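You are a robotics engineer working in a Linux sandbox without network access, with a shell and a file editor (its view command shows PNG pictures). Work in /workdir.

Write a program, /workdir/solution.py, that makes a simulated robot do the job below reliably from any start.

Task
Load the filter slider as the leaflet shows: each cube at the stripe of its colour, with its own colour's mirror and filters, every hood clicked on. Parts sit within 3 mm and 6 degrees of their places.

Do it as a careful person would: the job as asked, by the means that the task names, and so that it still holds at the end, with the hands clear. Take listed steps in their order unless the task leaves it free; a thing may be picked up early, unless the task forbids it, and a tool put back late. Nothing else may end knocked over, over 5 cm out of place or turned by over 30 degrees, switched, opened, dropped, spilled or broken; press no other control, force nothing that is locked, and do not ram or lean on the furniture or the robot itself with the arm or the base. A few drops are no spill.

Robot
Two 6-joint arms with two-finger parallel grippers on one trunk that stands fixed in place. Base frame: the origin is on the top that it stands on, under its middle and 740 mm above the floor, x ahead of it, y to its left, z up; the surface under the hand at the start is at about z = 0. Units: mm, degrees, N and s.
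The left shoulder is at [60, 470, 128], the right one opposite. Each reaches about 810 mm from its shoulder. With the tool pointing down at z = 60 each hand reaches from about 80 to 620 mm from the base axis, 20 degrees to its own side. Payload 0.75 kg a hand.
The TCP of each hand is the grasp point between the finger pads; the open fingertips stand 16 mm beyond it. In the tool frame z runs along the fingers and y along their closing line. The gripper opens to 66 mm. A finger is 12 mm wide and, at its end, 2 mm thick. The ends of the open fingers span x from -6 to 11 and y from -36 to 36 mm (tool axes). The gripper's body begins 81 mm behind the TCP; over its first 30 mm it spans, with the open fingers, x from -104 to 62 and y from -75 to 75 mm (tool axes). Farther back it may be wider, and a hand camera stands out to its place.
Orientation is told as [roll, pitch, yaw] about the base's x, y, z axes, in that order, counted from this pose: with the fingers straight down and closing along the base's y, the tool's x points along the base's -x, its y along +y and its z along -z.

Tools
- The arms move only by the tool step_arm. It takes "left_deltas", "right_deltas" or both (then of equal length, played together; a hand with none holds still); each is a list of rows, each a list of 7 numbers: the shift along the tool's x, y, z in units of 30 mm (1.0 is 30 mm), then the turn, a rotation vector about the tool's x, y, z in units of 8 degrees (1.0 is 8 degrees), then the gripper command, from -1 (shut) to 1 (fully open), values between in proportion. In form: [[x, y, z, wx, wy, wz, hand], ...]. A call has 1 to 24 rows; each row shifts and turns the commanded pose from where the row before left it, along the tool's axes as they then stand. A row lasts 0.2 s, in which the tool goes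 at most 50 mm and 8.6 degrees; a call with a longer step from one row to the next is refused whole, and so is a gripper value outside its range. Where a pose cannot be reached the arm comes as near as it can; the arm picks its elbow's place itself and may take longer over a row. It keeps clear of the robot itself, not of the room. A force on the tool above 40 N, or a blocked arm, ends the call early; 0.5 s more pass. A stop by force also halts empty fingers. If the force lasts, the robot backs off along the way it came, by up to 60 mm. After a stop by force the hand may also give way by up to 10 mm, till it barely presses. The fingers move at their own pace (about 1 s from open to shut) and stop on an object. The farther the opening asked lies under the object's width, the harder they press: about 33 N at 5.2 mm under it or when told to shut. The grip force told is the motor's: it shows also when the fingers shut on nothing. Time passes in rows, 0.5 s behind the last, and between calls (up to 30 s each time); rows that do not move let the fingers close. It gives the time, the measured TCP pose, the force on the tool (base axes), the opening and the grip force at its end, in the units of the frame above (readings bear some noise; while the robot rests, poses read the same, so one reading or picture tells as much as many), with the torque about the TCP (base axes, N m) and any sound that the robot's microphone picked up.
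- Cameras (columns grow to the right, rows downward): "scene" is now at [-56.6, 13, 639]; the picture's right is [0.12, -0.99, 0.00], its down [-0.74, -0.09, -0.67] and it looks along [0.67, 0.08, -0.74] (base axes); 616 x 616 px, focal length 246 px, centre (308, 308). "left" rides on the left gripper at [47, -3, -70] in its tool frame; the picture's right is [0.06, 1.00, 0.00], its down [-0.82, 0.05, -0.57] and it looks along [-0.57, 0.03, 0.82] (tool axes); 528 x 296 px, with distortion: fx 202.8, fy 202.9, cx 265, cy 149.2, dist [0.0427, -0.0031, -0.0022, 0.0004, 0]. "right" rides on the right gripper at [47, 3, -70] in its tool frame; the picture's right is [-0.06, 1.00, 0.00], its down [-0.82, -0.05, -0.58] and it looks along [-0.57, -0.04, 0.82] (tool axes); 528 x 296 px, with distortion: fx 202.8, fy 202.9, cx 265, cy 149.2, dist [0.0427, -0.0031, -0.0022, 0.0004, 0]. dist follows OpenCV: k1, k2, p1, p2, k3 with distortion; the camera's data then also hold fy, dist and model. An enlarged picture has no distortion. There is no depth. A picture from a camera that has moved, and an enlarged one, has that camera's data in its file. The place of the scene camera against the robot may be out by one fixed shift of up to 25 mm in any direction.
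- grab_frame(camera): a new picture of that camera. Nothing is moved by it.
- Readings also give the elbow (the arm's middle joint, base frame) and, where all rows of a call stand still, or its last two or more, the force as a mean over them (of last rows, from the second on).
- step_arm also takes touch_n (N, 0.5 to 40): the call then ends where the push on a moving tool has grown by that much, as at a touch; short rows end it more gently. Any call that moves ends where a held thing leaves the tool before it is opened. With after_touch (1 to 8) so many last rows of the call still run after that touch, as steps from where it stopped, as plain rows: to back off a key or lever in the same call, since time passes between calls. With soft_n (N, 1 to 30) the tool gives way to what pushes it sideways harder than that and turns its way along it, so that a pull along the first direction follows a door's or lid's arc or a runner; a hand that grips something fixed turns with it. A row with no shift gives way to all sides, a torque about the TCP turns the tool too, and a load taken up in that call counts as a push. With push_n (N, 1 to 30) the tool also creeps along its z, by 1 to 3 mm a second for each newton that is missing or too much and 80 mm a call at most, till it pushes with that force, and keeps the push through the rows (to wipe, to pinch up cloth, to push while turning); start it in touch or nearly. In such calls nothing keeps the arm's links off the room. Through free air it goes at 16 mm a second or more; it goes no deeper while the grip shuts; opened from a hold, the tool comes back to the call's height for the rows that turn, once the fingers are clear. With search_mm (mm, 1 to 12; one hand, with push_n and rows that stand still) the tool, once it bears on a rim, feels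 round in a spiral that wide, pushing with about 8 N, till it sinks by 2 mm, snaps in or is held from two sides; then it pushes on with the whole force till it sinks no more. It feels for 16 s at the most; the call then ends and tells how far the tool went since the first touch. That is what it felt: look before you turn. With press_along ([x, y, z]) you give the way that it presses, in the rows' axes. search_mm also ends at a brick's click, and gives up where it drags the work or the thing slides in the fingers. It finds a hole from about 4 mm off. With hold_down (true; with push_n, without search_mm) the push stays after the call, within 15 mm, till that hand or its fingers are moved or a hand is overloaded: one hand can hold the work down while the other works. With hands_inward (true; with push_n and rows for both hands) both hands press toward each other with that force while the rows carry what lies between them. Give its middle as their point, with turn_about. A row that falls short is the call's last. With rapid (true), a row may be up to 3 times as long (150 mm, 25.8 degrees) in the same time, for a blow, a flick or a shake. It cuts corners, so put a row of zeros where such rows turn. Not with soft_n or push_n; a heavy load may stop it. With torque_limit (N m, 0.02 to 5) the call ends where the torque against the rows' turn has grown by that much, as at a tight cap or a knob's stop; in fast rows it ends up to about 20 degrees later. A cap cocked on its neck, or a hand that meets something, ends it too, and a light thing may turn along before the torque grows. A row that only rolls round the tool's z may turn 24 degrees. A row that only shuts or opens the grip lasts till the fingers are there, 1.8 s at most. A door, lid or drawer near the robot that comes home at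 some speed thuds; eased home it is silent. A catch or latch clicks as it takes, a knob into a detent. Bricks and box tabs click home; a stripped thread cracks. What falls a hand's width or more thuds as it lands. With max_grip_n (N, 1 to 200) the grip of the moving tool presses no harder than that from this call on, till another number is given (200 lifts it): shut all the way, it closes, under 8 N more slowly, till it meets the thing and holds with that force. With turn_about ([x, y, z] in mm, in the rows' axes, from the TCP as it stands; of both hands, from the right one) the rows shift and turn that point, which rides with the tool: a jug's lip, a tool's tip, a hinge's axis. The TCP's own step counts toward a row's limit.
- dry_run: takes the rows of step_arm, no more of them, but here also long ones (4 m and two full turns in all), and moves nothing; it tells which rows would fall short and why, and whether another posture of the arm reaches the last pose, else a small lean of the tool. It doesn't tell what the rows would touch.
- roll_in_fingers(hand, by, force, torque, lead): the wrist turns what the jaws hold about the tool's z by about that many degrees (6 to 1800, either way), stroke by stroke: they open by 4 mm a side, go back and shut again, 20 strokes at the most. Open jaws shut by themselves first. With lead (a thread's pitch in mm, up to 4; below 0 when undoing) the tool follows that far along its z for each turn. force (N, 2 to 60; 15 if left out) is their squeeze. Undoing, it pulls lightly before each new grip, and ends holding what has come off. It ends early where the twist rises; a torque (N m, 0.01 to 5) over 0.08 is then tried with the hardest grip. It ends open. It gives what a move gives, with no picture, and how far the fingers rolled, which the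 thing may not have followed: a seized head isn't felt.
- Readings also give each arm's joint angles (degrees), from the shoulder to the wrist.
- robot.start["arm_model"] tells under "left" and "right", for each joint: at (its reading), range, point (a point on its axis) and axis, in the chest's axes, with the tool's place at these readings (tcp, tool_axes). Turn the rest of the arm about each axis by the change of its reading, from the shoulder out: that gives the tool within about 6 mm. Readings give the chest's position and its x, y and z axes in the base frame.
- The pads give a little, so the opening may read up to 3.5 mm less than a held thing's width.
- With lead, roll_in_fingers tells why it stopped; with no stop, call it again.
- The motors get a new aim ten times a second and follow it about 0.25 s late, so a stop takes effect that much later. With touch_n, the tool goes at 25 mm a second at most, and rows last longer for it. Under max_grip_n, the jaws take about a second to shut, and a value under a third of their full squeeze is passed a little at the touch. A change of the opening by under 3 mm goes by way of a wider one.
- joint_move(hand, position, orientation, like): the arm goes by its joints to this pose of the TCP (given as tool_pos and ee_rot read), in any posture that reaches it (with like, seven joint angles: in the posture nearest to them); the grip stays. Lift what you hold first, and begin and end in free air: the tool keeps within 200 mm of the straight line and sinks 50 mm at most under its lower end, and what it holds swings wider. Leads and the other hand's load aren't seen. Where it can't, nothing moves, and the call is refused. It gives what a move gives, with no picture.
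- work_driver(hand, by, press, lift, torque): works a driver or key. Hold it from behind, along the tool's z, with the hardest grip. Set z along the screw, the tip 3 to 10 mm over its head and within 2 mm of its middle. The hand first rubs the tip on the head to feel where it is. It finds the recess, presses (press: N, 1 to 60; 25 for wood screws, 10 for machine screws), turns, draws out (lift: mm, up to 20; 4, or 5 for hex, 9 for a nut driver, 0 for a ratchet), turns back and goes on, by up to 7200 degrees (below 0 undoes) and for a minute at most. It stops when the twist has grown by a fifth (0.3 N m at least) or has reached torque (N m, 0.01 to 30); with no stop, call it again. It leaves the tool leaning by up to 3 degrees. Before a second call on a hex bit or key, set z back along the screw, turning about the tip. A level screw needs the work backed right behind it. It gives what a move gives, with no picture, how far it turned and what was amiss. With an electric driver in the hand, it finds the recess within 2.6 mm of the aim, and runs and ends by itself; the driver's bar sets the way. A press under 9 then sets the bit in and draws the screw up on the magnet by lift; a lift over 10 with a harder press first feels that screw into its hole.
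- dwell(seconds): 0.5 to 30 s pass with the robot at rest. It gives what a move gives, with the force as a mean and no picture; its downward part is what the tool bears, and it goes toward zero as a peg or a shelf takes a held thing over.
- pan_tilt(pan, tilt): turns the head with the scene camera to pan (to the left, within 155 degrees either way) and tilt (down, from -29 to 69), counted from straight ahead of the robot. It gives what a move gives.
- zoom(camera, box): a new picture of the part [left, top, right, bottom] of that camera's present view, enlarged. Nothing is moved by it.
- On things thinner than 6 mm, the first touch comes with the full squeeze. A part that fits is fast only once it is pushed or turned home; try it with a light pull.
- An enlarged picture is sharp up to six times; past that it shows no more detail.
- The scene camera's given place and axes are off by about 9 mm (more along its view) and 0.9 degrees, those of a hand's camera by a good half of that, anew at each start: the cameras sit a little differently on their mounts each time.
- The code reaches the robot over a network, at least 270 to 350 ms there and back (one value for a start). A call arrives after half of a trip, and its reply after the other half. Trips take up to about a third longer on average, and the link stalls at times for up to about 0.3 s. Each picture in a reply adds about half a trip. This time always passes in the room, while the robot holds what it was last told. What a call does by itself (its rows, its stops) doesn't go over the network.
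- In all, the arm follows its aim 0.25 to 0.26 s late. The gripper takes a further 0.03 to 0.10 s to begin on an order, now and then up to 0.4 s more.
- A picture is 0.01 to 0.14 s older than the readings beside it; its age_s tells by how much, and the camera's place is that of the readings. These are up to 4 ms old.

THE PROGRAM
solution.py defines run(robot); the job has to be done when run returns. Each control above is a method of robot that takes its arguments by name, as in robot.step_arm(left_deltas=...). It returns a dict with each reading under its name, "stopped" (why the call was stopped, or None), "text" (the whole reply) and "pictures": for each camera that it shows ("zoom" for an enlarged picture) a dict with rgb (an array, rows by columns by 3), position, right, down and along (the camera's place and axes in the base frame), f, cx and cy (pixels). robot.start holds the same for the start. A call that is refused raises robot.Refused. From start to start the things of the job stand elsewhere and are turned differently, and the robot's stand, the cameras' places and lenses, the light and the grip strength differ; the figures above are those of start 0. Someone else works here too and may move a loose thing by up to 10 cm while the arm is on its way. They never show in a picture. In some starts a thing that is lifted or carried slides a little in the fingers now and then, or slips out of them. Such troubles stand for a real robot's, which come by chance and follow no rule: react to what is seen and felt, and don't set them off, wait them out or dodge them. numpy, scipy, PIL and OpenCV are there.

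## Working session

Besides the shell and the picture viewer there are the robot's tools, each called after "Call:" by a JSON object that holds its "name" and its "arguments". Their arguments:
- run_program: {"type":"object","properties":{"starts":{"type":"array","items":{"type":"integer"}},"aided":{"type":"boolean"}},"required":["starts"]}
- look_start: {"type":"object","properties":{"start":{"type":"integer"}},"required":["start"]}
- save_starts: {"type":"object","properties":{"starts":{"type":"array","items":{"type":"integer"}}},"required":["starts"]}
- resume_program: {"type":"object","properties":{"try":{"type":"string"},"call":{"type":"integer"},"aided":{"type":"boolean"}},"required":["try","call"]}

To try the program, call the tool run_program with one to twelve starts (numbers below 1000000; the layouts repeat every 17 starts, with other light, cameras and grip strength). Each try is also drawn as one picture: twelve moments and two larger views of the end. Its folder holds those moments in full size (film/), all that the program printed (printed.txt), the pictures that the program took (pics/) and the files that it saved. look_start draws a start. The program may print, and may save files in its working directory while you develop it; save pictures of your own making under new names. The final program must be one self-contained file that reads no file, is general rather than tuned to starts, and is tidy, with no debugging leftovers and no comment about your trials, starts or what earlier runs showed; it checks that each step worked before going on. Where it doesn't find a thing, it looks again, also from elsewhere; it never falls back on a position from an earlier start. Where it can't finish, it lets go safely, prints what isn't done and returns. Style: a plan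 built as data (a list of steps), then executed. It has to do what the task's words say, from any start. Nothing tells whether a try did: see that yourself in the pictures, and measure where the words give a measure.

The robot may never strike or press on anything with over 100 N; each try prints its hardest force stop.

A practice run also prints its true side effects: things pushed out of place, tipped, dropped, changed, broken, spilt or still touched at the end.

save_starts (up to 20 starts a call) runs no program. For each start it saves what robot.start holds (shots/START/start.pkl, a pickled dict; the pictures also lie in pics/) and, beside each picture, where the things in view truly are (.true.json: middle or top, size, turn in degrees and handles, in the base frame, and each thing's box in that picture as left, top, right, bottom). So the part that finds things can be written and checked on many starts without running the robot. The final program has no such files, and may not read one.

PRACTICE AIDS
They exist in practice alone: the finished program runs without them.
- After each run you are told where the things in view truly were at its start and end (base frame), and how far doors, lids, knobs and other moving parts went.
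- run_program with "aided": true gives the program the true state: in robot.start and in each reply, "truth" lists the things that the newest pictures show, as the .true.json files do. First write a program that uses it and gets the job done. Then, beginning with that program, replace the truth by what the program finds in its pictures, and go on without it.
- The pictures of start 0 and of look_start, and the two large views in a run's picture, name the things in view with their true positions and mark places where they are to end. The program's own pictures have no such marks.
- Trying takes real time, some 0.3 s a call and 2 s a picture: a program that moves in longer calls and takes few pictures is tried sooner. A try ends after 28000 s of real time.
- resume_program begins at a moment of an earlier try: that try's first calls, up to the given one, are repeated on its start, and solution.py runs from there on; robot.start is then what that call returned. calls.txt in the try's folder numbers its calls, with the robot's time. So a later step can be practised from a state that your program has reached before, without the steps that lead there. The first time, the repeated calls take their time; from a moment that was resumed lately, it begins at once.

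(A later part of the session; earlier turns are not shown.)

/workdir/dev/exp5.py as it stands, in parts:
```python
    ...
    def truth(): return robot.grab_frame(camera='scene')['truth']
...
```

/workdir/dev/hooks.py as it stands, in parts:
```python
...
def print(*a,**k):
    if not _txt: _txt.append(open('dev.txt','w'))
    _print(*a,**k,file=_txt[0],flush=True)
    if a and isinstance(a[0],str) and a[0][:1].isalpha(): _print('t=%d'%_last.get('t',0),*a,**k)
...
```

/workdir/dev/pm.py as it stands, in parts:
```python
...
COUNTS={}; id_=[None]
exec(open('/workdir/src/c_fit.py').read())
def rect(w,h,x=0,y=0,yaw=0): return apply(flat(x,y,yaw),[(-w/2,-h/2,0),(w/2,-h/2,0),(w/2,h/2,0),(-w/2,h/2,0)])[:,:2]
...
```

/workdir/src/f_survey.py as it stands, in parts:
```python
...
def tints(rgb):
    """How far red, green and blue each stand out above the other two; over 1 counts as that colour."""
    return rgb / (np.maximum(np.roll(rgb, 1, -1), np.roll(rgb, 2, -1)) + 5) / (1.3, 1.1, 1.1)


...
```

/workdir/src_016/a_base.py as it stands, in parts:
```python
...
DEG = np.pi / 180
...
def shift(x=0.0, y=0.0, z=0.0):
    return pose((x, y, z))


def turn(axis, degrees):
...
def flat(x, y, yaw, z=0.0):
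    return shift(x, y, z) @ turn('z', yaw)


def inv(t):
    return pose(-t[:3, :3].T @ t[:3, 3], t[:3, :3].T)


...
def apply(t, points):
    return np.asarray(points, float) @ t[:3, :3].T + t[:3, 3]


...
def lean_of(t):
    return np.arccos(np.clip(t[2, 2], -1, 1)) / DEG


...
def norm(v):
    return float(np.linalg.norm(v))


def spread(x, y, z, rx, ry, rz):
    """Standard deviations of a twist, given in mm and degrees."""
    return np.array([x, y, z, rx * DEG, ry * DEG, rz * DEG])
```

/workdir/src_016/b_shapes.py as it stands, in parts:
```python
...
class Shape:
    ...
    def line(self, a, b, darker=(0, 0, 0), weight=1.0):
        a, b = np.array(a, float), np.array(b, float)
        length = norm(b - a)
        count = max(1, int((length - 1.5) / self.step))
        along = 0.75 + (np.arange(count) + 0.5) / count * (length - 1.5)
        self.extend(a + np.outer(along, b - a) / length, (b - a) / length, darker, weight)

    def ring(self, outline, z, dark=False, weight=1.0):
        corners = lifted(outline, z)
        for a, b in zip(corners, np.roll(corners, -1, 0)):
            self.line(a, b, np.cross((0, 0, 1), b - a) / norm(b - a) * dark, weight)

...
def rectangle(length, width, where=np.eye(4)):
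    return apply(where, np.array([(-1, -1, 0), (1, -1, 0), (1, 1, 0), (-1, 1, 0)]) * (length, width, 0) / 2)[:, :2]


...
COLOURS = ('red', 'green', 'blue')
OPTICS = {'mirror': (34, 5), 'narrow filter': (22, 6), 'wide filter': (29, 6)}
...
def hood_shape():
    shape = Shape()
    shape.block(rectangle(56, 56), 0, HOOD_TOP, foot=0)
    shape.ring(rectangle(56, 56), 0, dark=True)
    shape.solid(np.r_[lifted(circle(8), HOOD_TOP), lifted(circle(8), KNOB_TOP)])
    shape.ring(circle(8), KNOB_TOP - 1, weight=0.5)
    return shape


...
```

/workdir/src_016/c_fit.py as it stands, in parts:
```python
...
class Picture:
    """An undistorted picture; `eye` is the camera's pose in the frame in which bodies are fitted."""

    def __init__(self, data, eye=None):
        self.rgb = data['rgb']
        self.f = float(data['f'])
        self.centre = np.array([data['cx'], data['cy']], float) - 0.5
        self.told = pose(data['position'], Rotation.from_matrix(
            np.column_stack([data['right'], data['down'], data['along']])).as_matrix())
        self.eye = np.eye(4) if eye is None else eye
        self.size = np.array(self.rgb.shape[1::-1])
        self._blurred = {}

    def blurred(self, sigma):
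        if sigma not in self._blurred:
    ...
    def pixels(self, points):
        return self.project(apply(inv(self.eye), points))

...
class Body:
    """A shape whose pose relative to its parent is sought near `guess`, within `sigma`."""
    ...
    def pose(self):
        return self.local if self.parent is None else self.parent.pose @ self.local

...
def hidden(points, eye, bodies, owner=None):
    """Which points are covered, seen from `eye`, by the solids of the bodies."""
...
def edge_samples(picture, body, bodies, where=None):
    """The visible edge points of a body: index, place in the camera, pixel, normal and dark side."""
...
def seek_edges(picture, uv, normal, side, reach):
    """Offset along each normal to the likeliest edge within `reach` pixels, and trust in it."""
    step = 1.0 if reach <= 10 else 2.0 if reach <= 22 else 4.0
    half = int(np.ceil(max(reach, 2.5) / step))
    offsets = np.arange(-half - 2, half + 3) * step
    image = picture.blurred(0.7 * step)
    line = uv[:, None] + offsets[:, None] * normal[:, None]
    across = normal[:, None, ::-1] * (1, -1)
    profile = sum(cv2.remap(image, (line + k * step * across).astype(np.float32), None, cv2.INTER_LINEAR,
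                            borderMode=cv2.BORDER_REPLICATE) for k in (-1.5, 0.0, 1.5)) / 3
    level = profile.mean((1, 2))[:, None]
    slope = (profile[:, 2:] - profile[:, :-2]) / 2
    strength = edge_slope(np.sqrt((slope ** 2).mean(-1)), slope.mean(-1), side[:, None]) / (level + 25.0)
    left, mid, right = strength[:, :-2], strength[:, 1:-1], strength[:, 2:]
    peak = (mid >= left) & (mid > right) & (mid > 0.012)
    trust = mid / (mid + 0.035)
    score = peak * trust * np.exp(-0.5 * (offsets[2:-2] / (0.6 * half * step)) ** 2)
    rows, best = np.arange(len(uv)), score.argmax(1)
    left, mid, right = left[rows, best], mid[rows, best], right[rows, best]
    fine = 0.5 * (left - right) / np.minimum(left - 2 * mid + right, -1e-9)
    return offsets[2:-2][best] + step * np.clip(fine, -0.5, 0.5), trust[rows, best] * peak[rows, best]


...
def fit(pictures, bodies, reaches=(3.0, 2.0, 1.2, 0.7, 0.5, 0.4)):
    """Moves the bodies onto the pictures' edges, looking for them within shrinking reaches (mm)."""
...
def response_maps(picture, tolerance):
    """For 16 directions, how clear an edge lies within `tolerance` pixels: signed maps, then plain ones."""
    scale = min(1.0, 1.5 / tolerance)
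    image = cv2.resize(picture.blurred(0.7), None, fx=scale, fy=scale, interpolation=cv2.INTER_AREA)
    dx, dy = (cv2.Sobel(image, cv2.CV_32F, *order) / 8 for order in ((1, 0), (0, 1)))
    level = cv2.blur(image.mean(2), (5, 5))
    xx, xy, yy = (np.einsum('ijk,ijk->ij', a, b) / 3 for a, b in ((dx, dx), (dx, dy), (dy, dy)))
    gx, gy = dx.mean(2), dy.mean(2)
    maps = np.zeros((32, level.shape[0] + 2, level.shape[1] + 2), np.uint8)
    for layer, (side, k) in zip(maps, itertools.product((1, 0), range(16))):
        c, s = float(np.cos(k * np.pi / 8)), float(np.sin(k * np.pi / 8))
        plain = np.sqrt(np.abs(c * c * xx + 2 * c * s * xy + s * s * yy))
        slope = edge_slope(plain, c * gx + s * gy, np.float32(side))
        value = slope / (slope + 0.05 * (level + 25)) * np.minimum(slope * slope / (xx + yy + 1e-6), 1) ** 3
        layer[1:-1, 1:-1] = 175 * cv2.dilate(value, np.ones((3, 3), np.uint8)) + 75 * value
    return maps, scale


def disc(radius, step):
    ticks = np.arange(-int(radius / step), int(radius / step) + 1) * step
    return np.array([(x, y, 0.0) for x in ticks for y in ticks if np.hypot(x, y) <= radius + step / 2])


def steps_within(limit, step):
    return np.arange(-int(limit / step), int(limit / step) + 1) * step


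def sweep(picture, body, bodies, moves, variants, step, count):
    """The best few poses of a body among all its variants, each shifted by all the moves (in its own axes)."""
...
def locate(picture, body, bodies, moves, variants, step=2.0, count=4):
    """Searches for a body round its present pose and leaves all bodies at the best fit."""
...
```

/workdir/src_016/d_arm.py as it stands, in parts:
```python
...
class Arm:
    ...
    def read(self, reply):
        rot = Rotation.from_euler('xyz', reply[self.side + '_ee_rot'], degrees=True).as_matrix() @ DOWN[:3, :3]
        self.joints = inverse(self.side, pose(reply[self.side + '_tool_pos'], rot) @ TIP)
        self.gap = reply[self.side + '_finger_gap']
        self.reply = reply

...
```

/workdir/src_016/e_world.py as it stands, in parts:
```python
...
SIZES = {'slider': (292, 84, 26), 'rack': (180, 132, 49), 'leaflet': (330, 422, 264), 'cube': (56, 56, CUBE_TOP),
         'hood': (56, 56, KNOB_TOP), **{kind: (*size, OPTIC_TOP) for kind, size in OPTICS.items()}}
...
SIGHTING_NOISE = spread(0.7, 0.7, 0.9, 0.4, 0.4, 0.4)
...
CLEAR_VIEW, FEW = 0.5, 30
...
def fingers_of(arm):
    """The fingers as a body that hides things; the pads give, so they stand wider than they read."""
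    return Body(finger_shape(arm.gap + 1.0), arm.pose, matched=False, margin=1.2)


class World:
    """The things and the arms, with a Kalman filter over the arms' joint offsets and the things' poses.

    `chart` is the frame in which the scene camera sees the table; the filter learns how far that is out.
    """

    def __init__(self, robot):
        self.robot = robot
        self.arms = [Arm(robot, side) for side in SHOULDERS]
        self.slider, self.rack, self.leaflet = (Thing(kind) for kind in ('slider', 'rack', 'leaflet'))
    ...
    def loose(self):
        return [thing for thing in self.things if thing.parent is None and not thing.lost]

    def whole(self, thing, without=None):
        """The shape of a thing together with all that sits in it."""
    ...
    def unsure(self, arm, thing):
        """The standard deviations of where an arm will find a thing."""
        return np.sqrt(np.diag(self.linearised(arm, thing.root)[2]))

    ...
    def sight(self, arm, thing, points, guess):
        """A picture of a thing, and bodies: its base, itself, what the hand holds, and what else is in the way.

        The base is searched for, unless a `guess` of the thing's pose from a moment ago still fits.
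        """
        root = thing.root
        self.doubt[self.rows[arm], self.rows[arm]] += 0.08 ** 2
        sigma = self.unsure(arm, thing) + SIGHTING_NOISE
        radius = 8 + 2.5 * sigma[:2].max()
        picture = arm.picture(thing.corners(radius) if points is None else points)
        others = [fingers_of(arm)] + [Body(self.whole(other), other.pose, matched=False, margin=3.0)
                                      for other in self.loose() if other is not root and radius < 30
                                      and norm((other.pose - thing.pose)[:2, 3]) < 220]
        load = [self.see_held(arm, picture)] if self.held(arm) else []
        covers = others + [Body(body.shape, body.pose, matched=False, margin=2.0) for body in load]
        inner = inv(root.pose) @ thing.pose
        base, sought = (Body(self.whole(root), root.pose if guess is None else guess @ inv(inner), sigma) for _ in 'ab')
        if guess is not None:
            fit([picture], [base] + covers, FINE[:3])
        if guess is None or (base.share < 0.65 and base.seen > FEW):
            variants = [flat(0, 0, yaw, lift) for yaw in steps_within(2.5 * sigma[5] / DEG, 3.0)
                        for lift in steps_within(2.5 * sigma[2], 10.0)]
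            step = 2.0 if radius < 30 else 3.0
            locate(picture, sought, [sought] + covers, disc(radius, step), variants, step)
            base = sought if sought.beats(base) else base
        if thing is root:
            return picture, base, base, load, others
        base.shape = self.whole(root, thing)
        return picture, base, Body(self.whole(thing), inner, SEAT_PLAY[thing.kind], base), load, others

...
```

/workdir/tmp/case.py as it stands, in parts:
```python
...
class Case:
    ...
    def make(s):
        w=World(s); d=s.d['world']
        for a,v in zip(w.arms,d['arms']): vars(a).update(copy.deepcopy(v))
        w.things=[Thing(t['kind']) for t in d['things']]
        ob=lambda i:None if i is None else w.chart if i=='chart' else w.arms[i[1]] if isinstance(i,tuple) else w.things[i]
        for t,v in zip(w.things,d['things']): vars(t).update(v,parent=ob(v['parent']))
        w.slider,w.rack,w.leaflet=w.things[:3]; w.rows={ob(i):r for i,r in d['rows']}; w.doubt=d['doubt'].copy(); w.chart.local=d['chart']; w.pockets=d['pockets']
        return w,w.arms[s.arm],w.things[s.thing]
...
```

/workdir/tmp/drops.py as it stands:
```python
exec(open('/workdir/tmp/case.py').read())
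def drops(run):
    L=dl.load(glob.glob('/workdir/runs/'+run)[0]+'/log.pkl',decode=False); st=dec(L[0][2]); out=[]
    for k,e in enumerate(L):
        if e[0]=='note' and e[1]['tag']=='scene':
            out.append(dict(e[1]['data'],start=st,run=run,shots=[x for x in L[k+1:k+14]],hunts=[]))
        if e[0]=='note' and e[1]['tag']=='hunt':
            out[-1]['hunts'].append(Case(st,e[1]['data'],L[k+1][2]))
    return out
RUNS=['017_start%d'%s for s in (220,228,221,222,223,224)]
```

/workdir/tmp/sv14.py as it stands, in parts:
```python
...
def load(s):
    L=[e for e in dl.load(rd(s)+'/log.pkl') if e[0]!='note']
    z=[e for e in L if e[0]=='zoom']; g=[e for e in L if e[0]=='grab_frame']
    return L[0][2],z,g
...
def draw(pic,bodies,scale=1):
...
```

View /workdir/tmp/a.png

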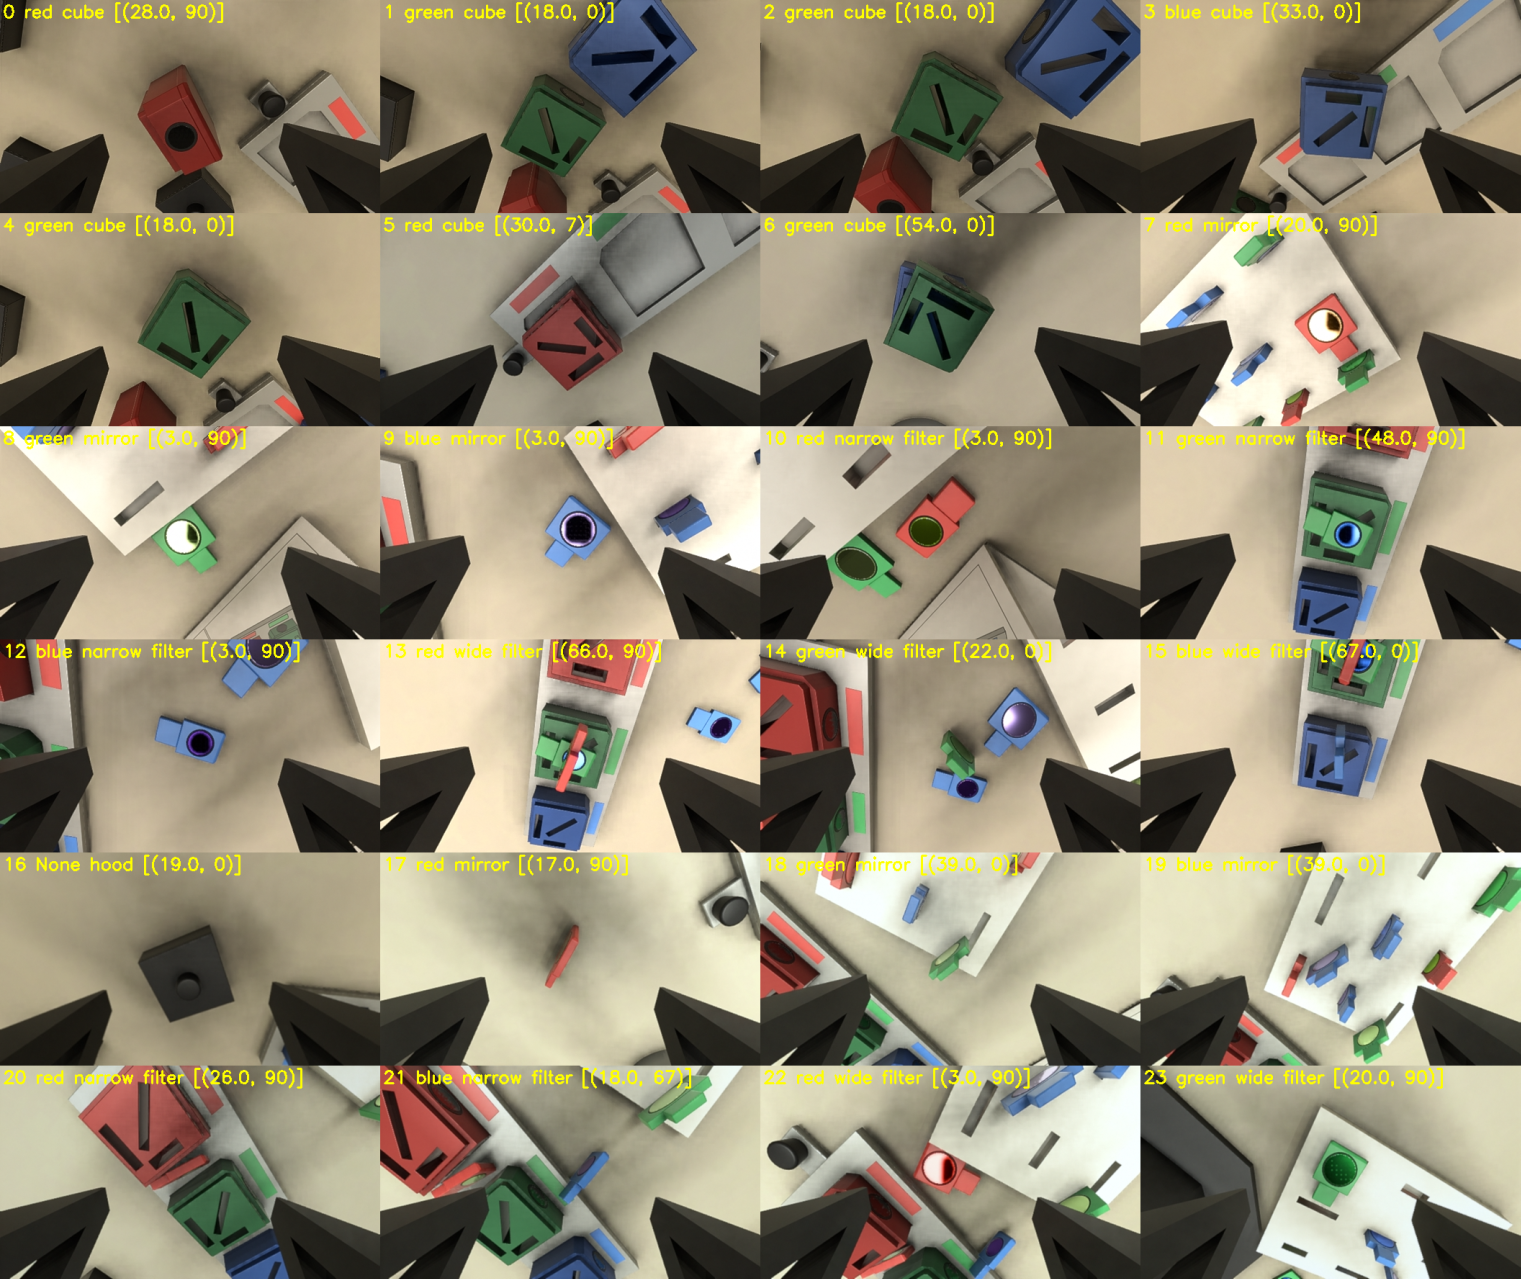

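View /workdir/tmp/b.png

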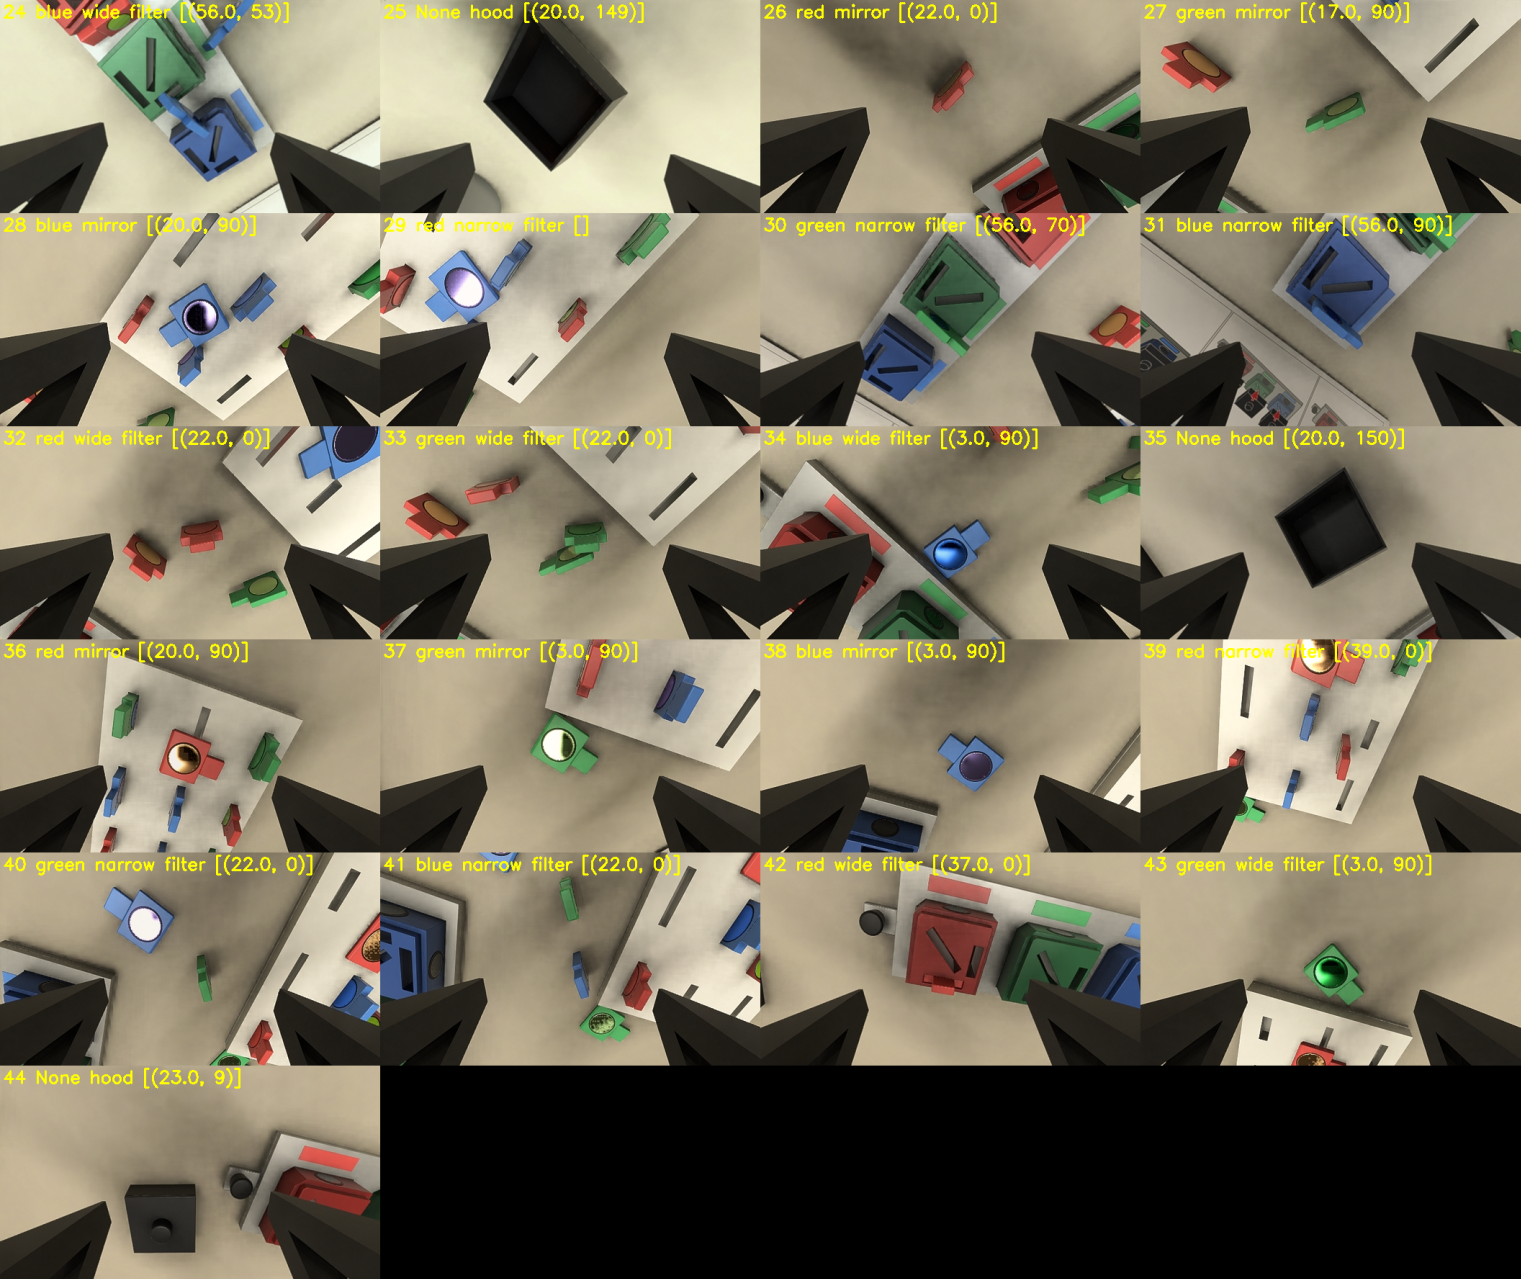

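```bash
cd /workdir
python - <<'E'
def sub(f,a,b):
    s=open(f).read(); assert s.count(a)==1,(f,a); open(f,'w').write(s.replace(a,b))
sub('src/c_fit.py','''    """An undistorted picture; `eye` is the camera's pose in the frame in which bodies are fitted."""
''','''    """An undistorted picture; `eye` is the camera's pose in the frame in which bodies are fitted.

    Where `heeded` is set, only edges on its non-zero pixels count.
    """
''')
sub('src/c_fit.py','''        self._blurred = {}

    def blurred''','''        self.heeded = None
        self._blurred = {}

    def blurred''')
sub('src/c_fit.py','''    peak = (mid >= left) & (mid > right) & (mid > 0.012)
''','''    peak = (mid >= left) & (mid > right) & (mid > 0.012)
    if picture.heeded is not None:
        peak &= cv2.remap(picture.heeded, line[:, 2:-2].astype(np.float32), None, cv2.INTER_NEAREST) > 0
''')
sub('src/c_fit.py','''    gx, gy = dx.mean(2), dy.mean(2)
''','''    gx, gy = dx.mean(2), dy.mean(2)
    heed = 1.0 if picture.heeded is None else cv2.resize(picture.heeded, level.shape[::-1])
''')
sub('src/c_fit.py','''        value = slope / (slope + 0.05''','''        value = heed * slope / (slope + 0.05''')
sub('src/b_shapes.py','''    shape.ring(rectangle(56, 56), 0, dark=True)
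''','''    shape.ring(rectangle(56, 56), 0, dark=True)
    shape.ring(rectangle(50, 50), 0, dark=True)
''')
E
cat > src/f_tumble.py <<'E'
# ---------------------------------------------------------------- finding what has fallen

MIDDLES = {'cube': 18, 'hood': 14, **{kind: 20 for kind in OPTICS}}
SYMMETRIES = {'cube': 360, 'hood': 90, **{kind: 180 for kind in OPTICS}}


def attitudes(kind, step, yaw_step):
    """The ways a part may lie, about its middle: tipped and rolled in steps of `step` degrees, at every yaw."""
    for tipped in range(0, 181, step):
        upright = tipped % 180 == 0
        count = 1 if upright else int(np.ceil(90 / step * np.sin(tipped * DEG))) * SYMMETRIES[kind] // 90
        for rolled in np.arange(count) / count * SYMMETRIES[kind]:
            for yaw in np.arange(0, SYMMETRIES[kind] if upright else 360, yaw_step):
                yield turn('z', yaw) @ turn('y', tipped) @ turn('z', rolled) @ shift(z=-MIDDLES[kind])


def coloured(rgb, colour):
    """Where a picture has this colour (None: is dark)."""
    tint = tints(rgb)
    if colour:
        return tint[..., COLOURS.index(colour)] > 1
    return (rgb.max(-1) < 0.5 * np.median(rgb.max(-1))) & (tint.max(-1) < 1)


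def heed_only_new(picture, colour, scenery, per_mm):
    """Makes only such edges count as lie by this colour and do not belong to the scenery."""
    def kernel(mm):
        return cv2.getStructuringElement(cv2.MORPH_ELLIPSE, (2 * int(mm * per_mm) + 1,) * 2)

    mask = cv2.morphologyEx(coloured(picture.blurred(0.7), colour).astype(np.float32), cv2.MORPH_CLOSE, kernel(13))
    picture.heeded = cv2.dilate(mask, kernel(2))
    for body in scenery:
        _, _, uv, normal, _ = edge_samples(picture, body, scenery)
        for point, along in zip(uv, normal[:, ::-1] * (1, -1) * per_mm):
            cv2.line(picture.heeded, *np.rint([point - along, point + along]).astype(int), 0, int(1.4 * per_mm + 1))
    return mask


def search_fallen(world, arm, thing, spot):
    """Pictures the place round a spot and returns the best fit of a thing there, however it may lie."""
    picture = arm.picture(spot + 62 * np.r_[np.eye(3)[:2], -np.eye(3)[:2], 0.6 * np.eye(3)[2:]])
    scenery = [fingers_of(arm)]
    for other in world.loose():
        if other is not world.leaflet and norm(other.pose[:2, 3] - spot[:2]) < 70 + SIZES[other.kind][0] / 2:
            sigma = world.unsure(arm, other) + SIGHTING_NOISE
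            body = Body(world.whole(other), other.pose, sigma)
            search_near(picture, body, scenery)
            clear = body.share > CLEAR_VIEW and body.seen > FEW
            scenery.append(Body(body.shape, body.pose if clear else other.pose, matched=False, margin=-1.0))
    mask = heed_only_new(picture, thing.colour, scenery, picture.f / norm(spot - picture.eye[:3, 3]))
    places = np.concatenate([disc(45, 3) + (*spot[:2], z) for z in range(4, 76, 11)])
    uv = picture.pixels(places).astype(np.float32)
    places = places[(cv2.remap(mask, uv[None], None, cv2.INTER_NEAREST)[0] > 0)
                    & ~hidden(places, picture.eye[:3, 3], scenery)]
    best = Body(None, pose(spot))
    for step, yaw_step in ((90, 7.5), (15, 15)) if len(places) else ():
        start = Body(world.whole(thing), pose(places.mean(0)))
        for move in sweep(picture, start, [start], places - places.mean(0), attitudes(thing.kind, step, yaw_step), 3, 16):
            body = Body(start.shape, start.pose @ move, spread(5, 5, 5, 6, 6, 6))
            fit([picture], [body] + scenery, (4.5, 3, 2, 1.2, 0.7, 0.5))
            best = max(best, body, key=lambda other: other.merit)
    return best, picture, scenery
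E
python - <<'E'
def sub(f,a,b):
    s=open(f).read(); assert s.count(a)==1,(f,a); open(f,'w').write(s.replace(a,b))
sub('/workdir/src/e_world.py','''            variants = [flat(0, 0, yaw, lift) for yaw in steps_within(2.5 * sigma[5] / DEG, 3.0)
                        for lift in steps_within(2.5 * sigma[2], 10.0)]
            step = 2.0 if radius < 30 else 3.0
            locate(picture, sought, [sought] + covers, disc(radius, step), variants, step)
''','''            search_near(picture, sought, covers)
''')
sub('/workdir/src/e_world.py','''        radius = 8 + 2.5 * sigma[:2].max()
        picture''','''        radius = search_radius(sigma)
        picture''')
sub('/workdir/src/e_world.py','''class World:
''','''def search_radius(sigma):
    return 8 + 2.5 * sigma[:2].max()


def search_near(picture, body, covers):
    """Searches for a body as far round its guess, across the table and in height, as its sigma allows."""
    level, radius = pose(rot=body.pose[:3, :3]), search_radius(body.sigma)
    variants = [inv(level) @ flat(0, 0, yaw, lift) @ level for yaw in steps_within(2.5 * body.sigma[5] / DEG, 3.0)
                for lift in steps_within(2.5 * body.sigma[2], 10.0)]
    step = 2.0 if radius < 30 else 3.0
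    locate(picture, body, [body] + covers, apply(inv(level), disc(radius, step)), variants, step)


class World:
''')
E
cat > tmp/find.py <<'E'
exec(open('/workdir/tmp/drops.py').read())
import os
if not os.path.exists('tmp/dropcases.pkl'):
    D=[d for r in RUNS for d in drops(r) if d['hunts']]
    pickle.dump([[(c.start,c.d,c.z) for c in d['hunts']] for d in D],open('tmp/dropcases.pkl','wb'))
D=pickle.load(open('tmp/dropcases.pkl','rb')); os.makedirs('tmp/fo',exist_ok=True)
ks=eval(sys.argv[1])
for k in ks:
    for v,a in enumerate(D[k]):
        c=Case(*a); w,arm,t=c.make(); t0=time.time()
        best,pic,sc=search_fallen(w,arm,t,c.spot)
        mid=apply(best.pose,(0,0,SIZES[t.kind][2]/2)); tr=c.truth[0] if c.truth else dict(centre=(0,0,0),tilt=-1)
        s='%d.%d %s %d/%d=%.2f tilt %.0f/%d'%(k,v,t,best.found,best.seen,best.share,lean_of(best.pose),tr['tilt'])
        print(s,mid-tr['centre'],'%.0fs'%(time.time()-t0),flush=True)
        im=draw(pic,[best]+sc,1.5); h=cv2.resize(pic.heeded,im.shape[1::-1])>0; im[~h]=im[~h]*.7
        cv2.putText(im,s,(4,24),0,.8,(255,255,255),2); cv2.imwrite('tmp/fo/%d.%d.jpg'%(k,v),im[...,::-1])
E
python tmp/find.py "[0]" && (python tmp/find.py "range(1,45,2)" > tmp/r1.txt & python tmp/find.py "range(2,45,2)" > tmp/r2.txt; wait); cat tmp/r1.txt tmp/r2.txt | sort -n
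```

```text
0.0 red cube 199/239=0.83 tilt 90/90 [ 9.13 -3.18 -0.43] 65s
0.1 red cube 273/289=0.94 tilt 89/90 [ 9.92 -4.15 -1.22] 72s
Still running in the background as job /tmp/bash_jobs.1000/b7efa76f542f (pid 5268).
```

```bash
cd /workdir; ls; wc -l src/*.py; cat tmp/r1.txt tmp/r2.txt; ps aux | grep find.py | head
```

```text
dev
pics
runs
shots
solution.py
src
src_014
src_015
src_016
start0
tmp
   86 src/a_base.py
  198 src/b_shapes.py
  268 src/c_fit.py
  209 src/d_arm.py
  218 src/e_world.py
  156 src/f_survey.py
   62 src/f_tumble.py
  161 src/g_plan.py
  258 src/h_job.py
 1616 total
1.0 green cube 261/460=0.57 tilt 12/0 [ 14.7    2.02 -11.54] 59s
1.1 green cube 358/459=0.78 tilt 1/0 [ 8.58 -4.27 -0.75] 65s
3.0 blue cube 307/441=0.70 tilt 0/0 [3.98 0.13 0.65] 59s
3.1 blue cube 247/424=0.58 tilt 3/0 [ 3.1  -4.14 -8.25] 60s
5.0 red cube 312/461=0.68 tilt 7/7 [-3.81 -1.12 -0.17] 84s
5.1 red cube 87/132=0.66 tilt 110/7 [-16.77  -1.58 -18.54] 72s
7.0 red mirror 221/310=0.71 tilt 92/90 [-0.86 -1.83  0.76] 16s
7.1 red mirror 207/303=0.68 tilt 92/90 [-1.09 -3.46 -0.1 ] 15s
9.0 blue mirror 271/310=0.87 tilt 90/90 [ 0.06 -1.32 -2.44] 16s
9.1 blue mirror 270/311=0.87 tilt 88/90 [ 1.07 -0.31  1.69] 16s
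2.0 green cube 418/495=0.84 tilt 1/0 [ 6.26 -1.43  0.18] 65s
2.1 green cube 377/478=0.79 tilt 1/0 [ 6.83 -2.03 -1.1 ] 65s
4.0 green cube 398/495=0.80 tilt 0/0 [ 3.92 -0.82  0.21] 60s
4.1 green cube 403/478=0.84 tilt 0/0 [ 4.9  -1.09 -0.16] 55s
6.0 green cube 304/477=0.64 tilt 2/0 [ 1.68  3.02 -0.23] 68s
6.1 green cube 284/478=0.59 tilt 1/0 [0.11 2.13 0.44] 59s
8.0 green mirror 238/310=0.77 tilt 90/90 [ 1.96 -4.01 -5.81] 19s
8.1 green mirror 237/309=0.77 tilt 102/90 [ 1.66 -0.92 -4.81] 18s
10.0 red narrow filter 288/295=0.98 tilt 90/90 [-0.81 -3.79  0.5 ] 13s
10.1 red narrow filter 237/286=0.83 tilt 92/90 [-2.01 -4.57  0.54] 13s
12.0 blue narrow filter 286/287=1.00 tilt 91/90 [-0.46 -2.67 -0.49] 12s
12.1 blue narrow filter 278/286=0.97 tilt 89/90 [-0.2  -4.56 -2.25] 15s
agent     5312  0.0  0.0   4320  2636 ?        S    21:13   0:00 grep find.py
```

```bash
cd /workdir; cat dev/build.py
```

```text
import sys,glob
src='\n\n'.join(open(f).read().rstrip('\n')+'\n' for f in sorted(glob.glob('/workdir/src/*.py')))
for f in sys.argv[1:]: src+='\n\n'+open(f).read()
open('/workdir/solution.py','w').write(src)
```

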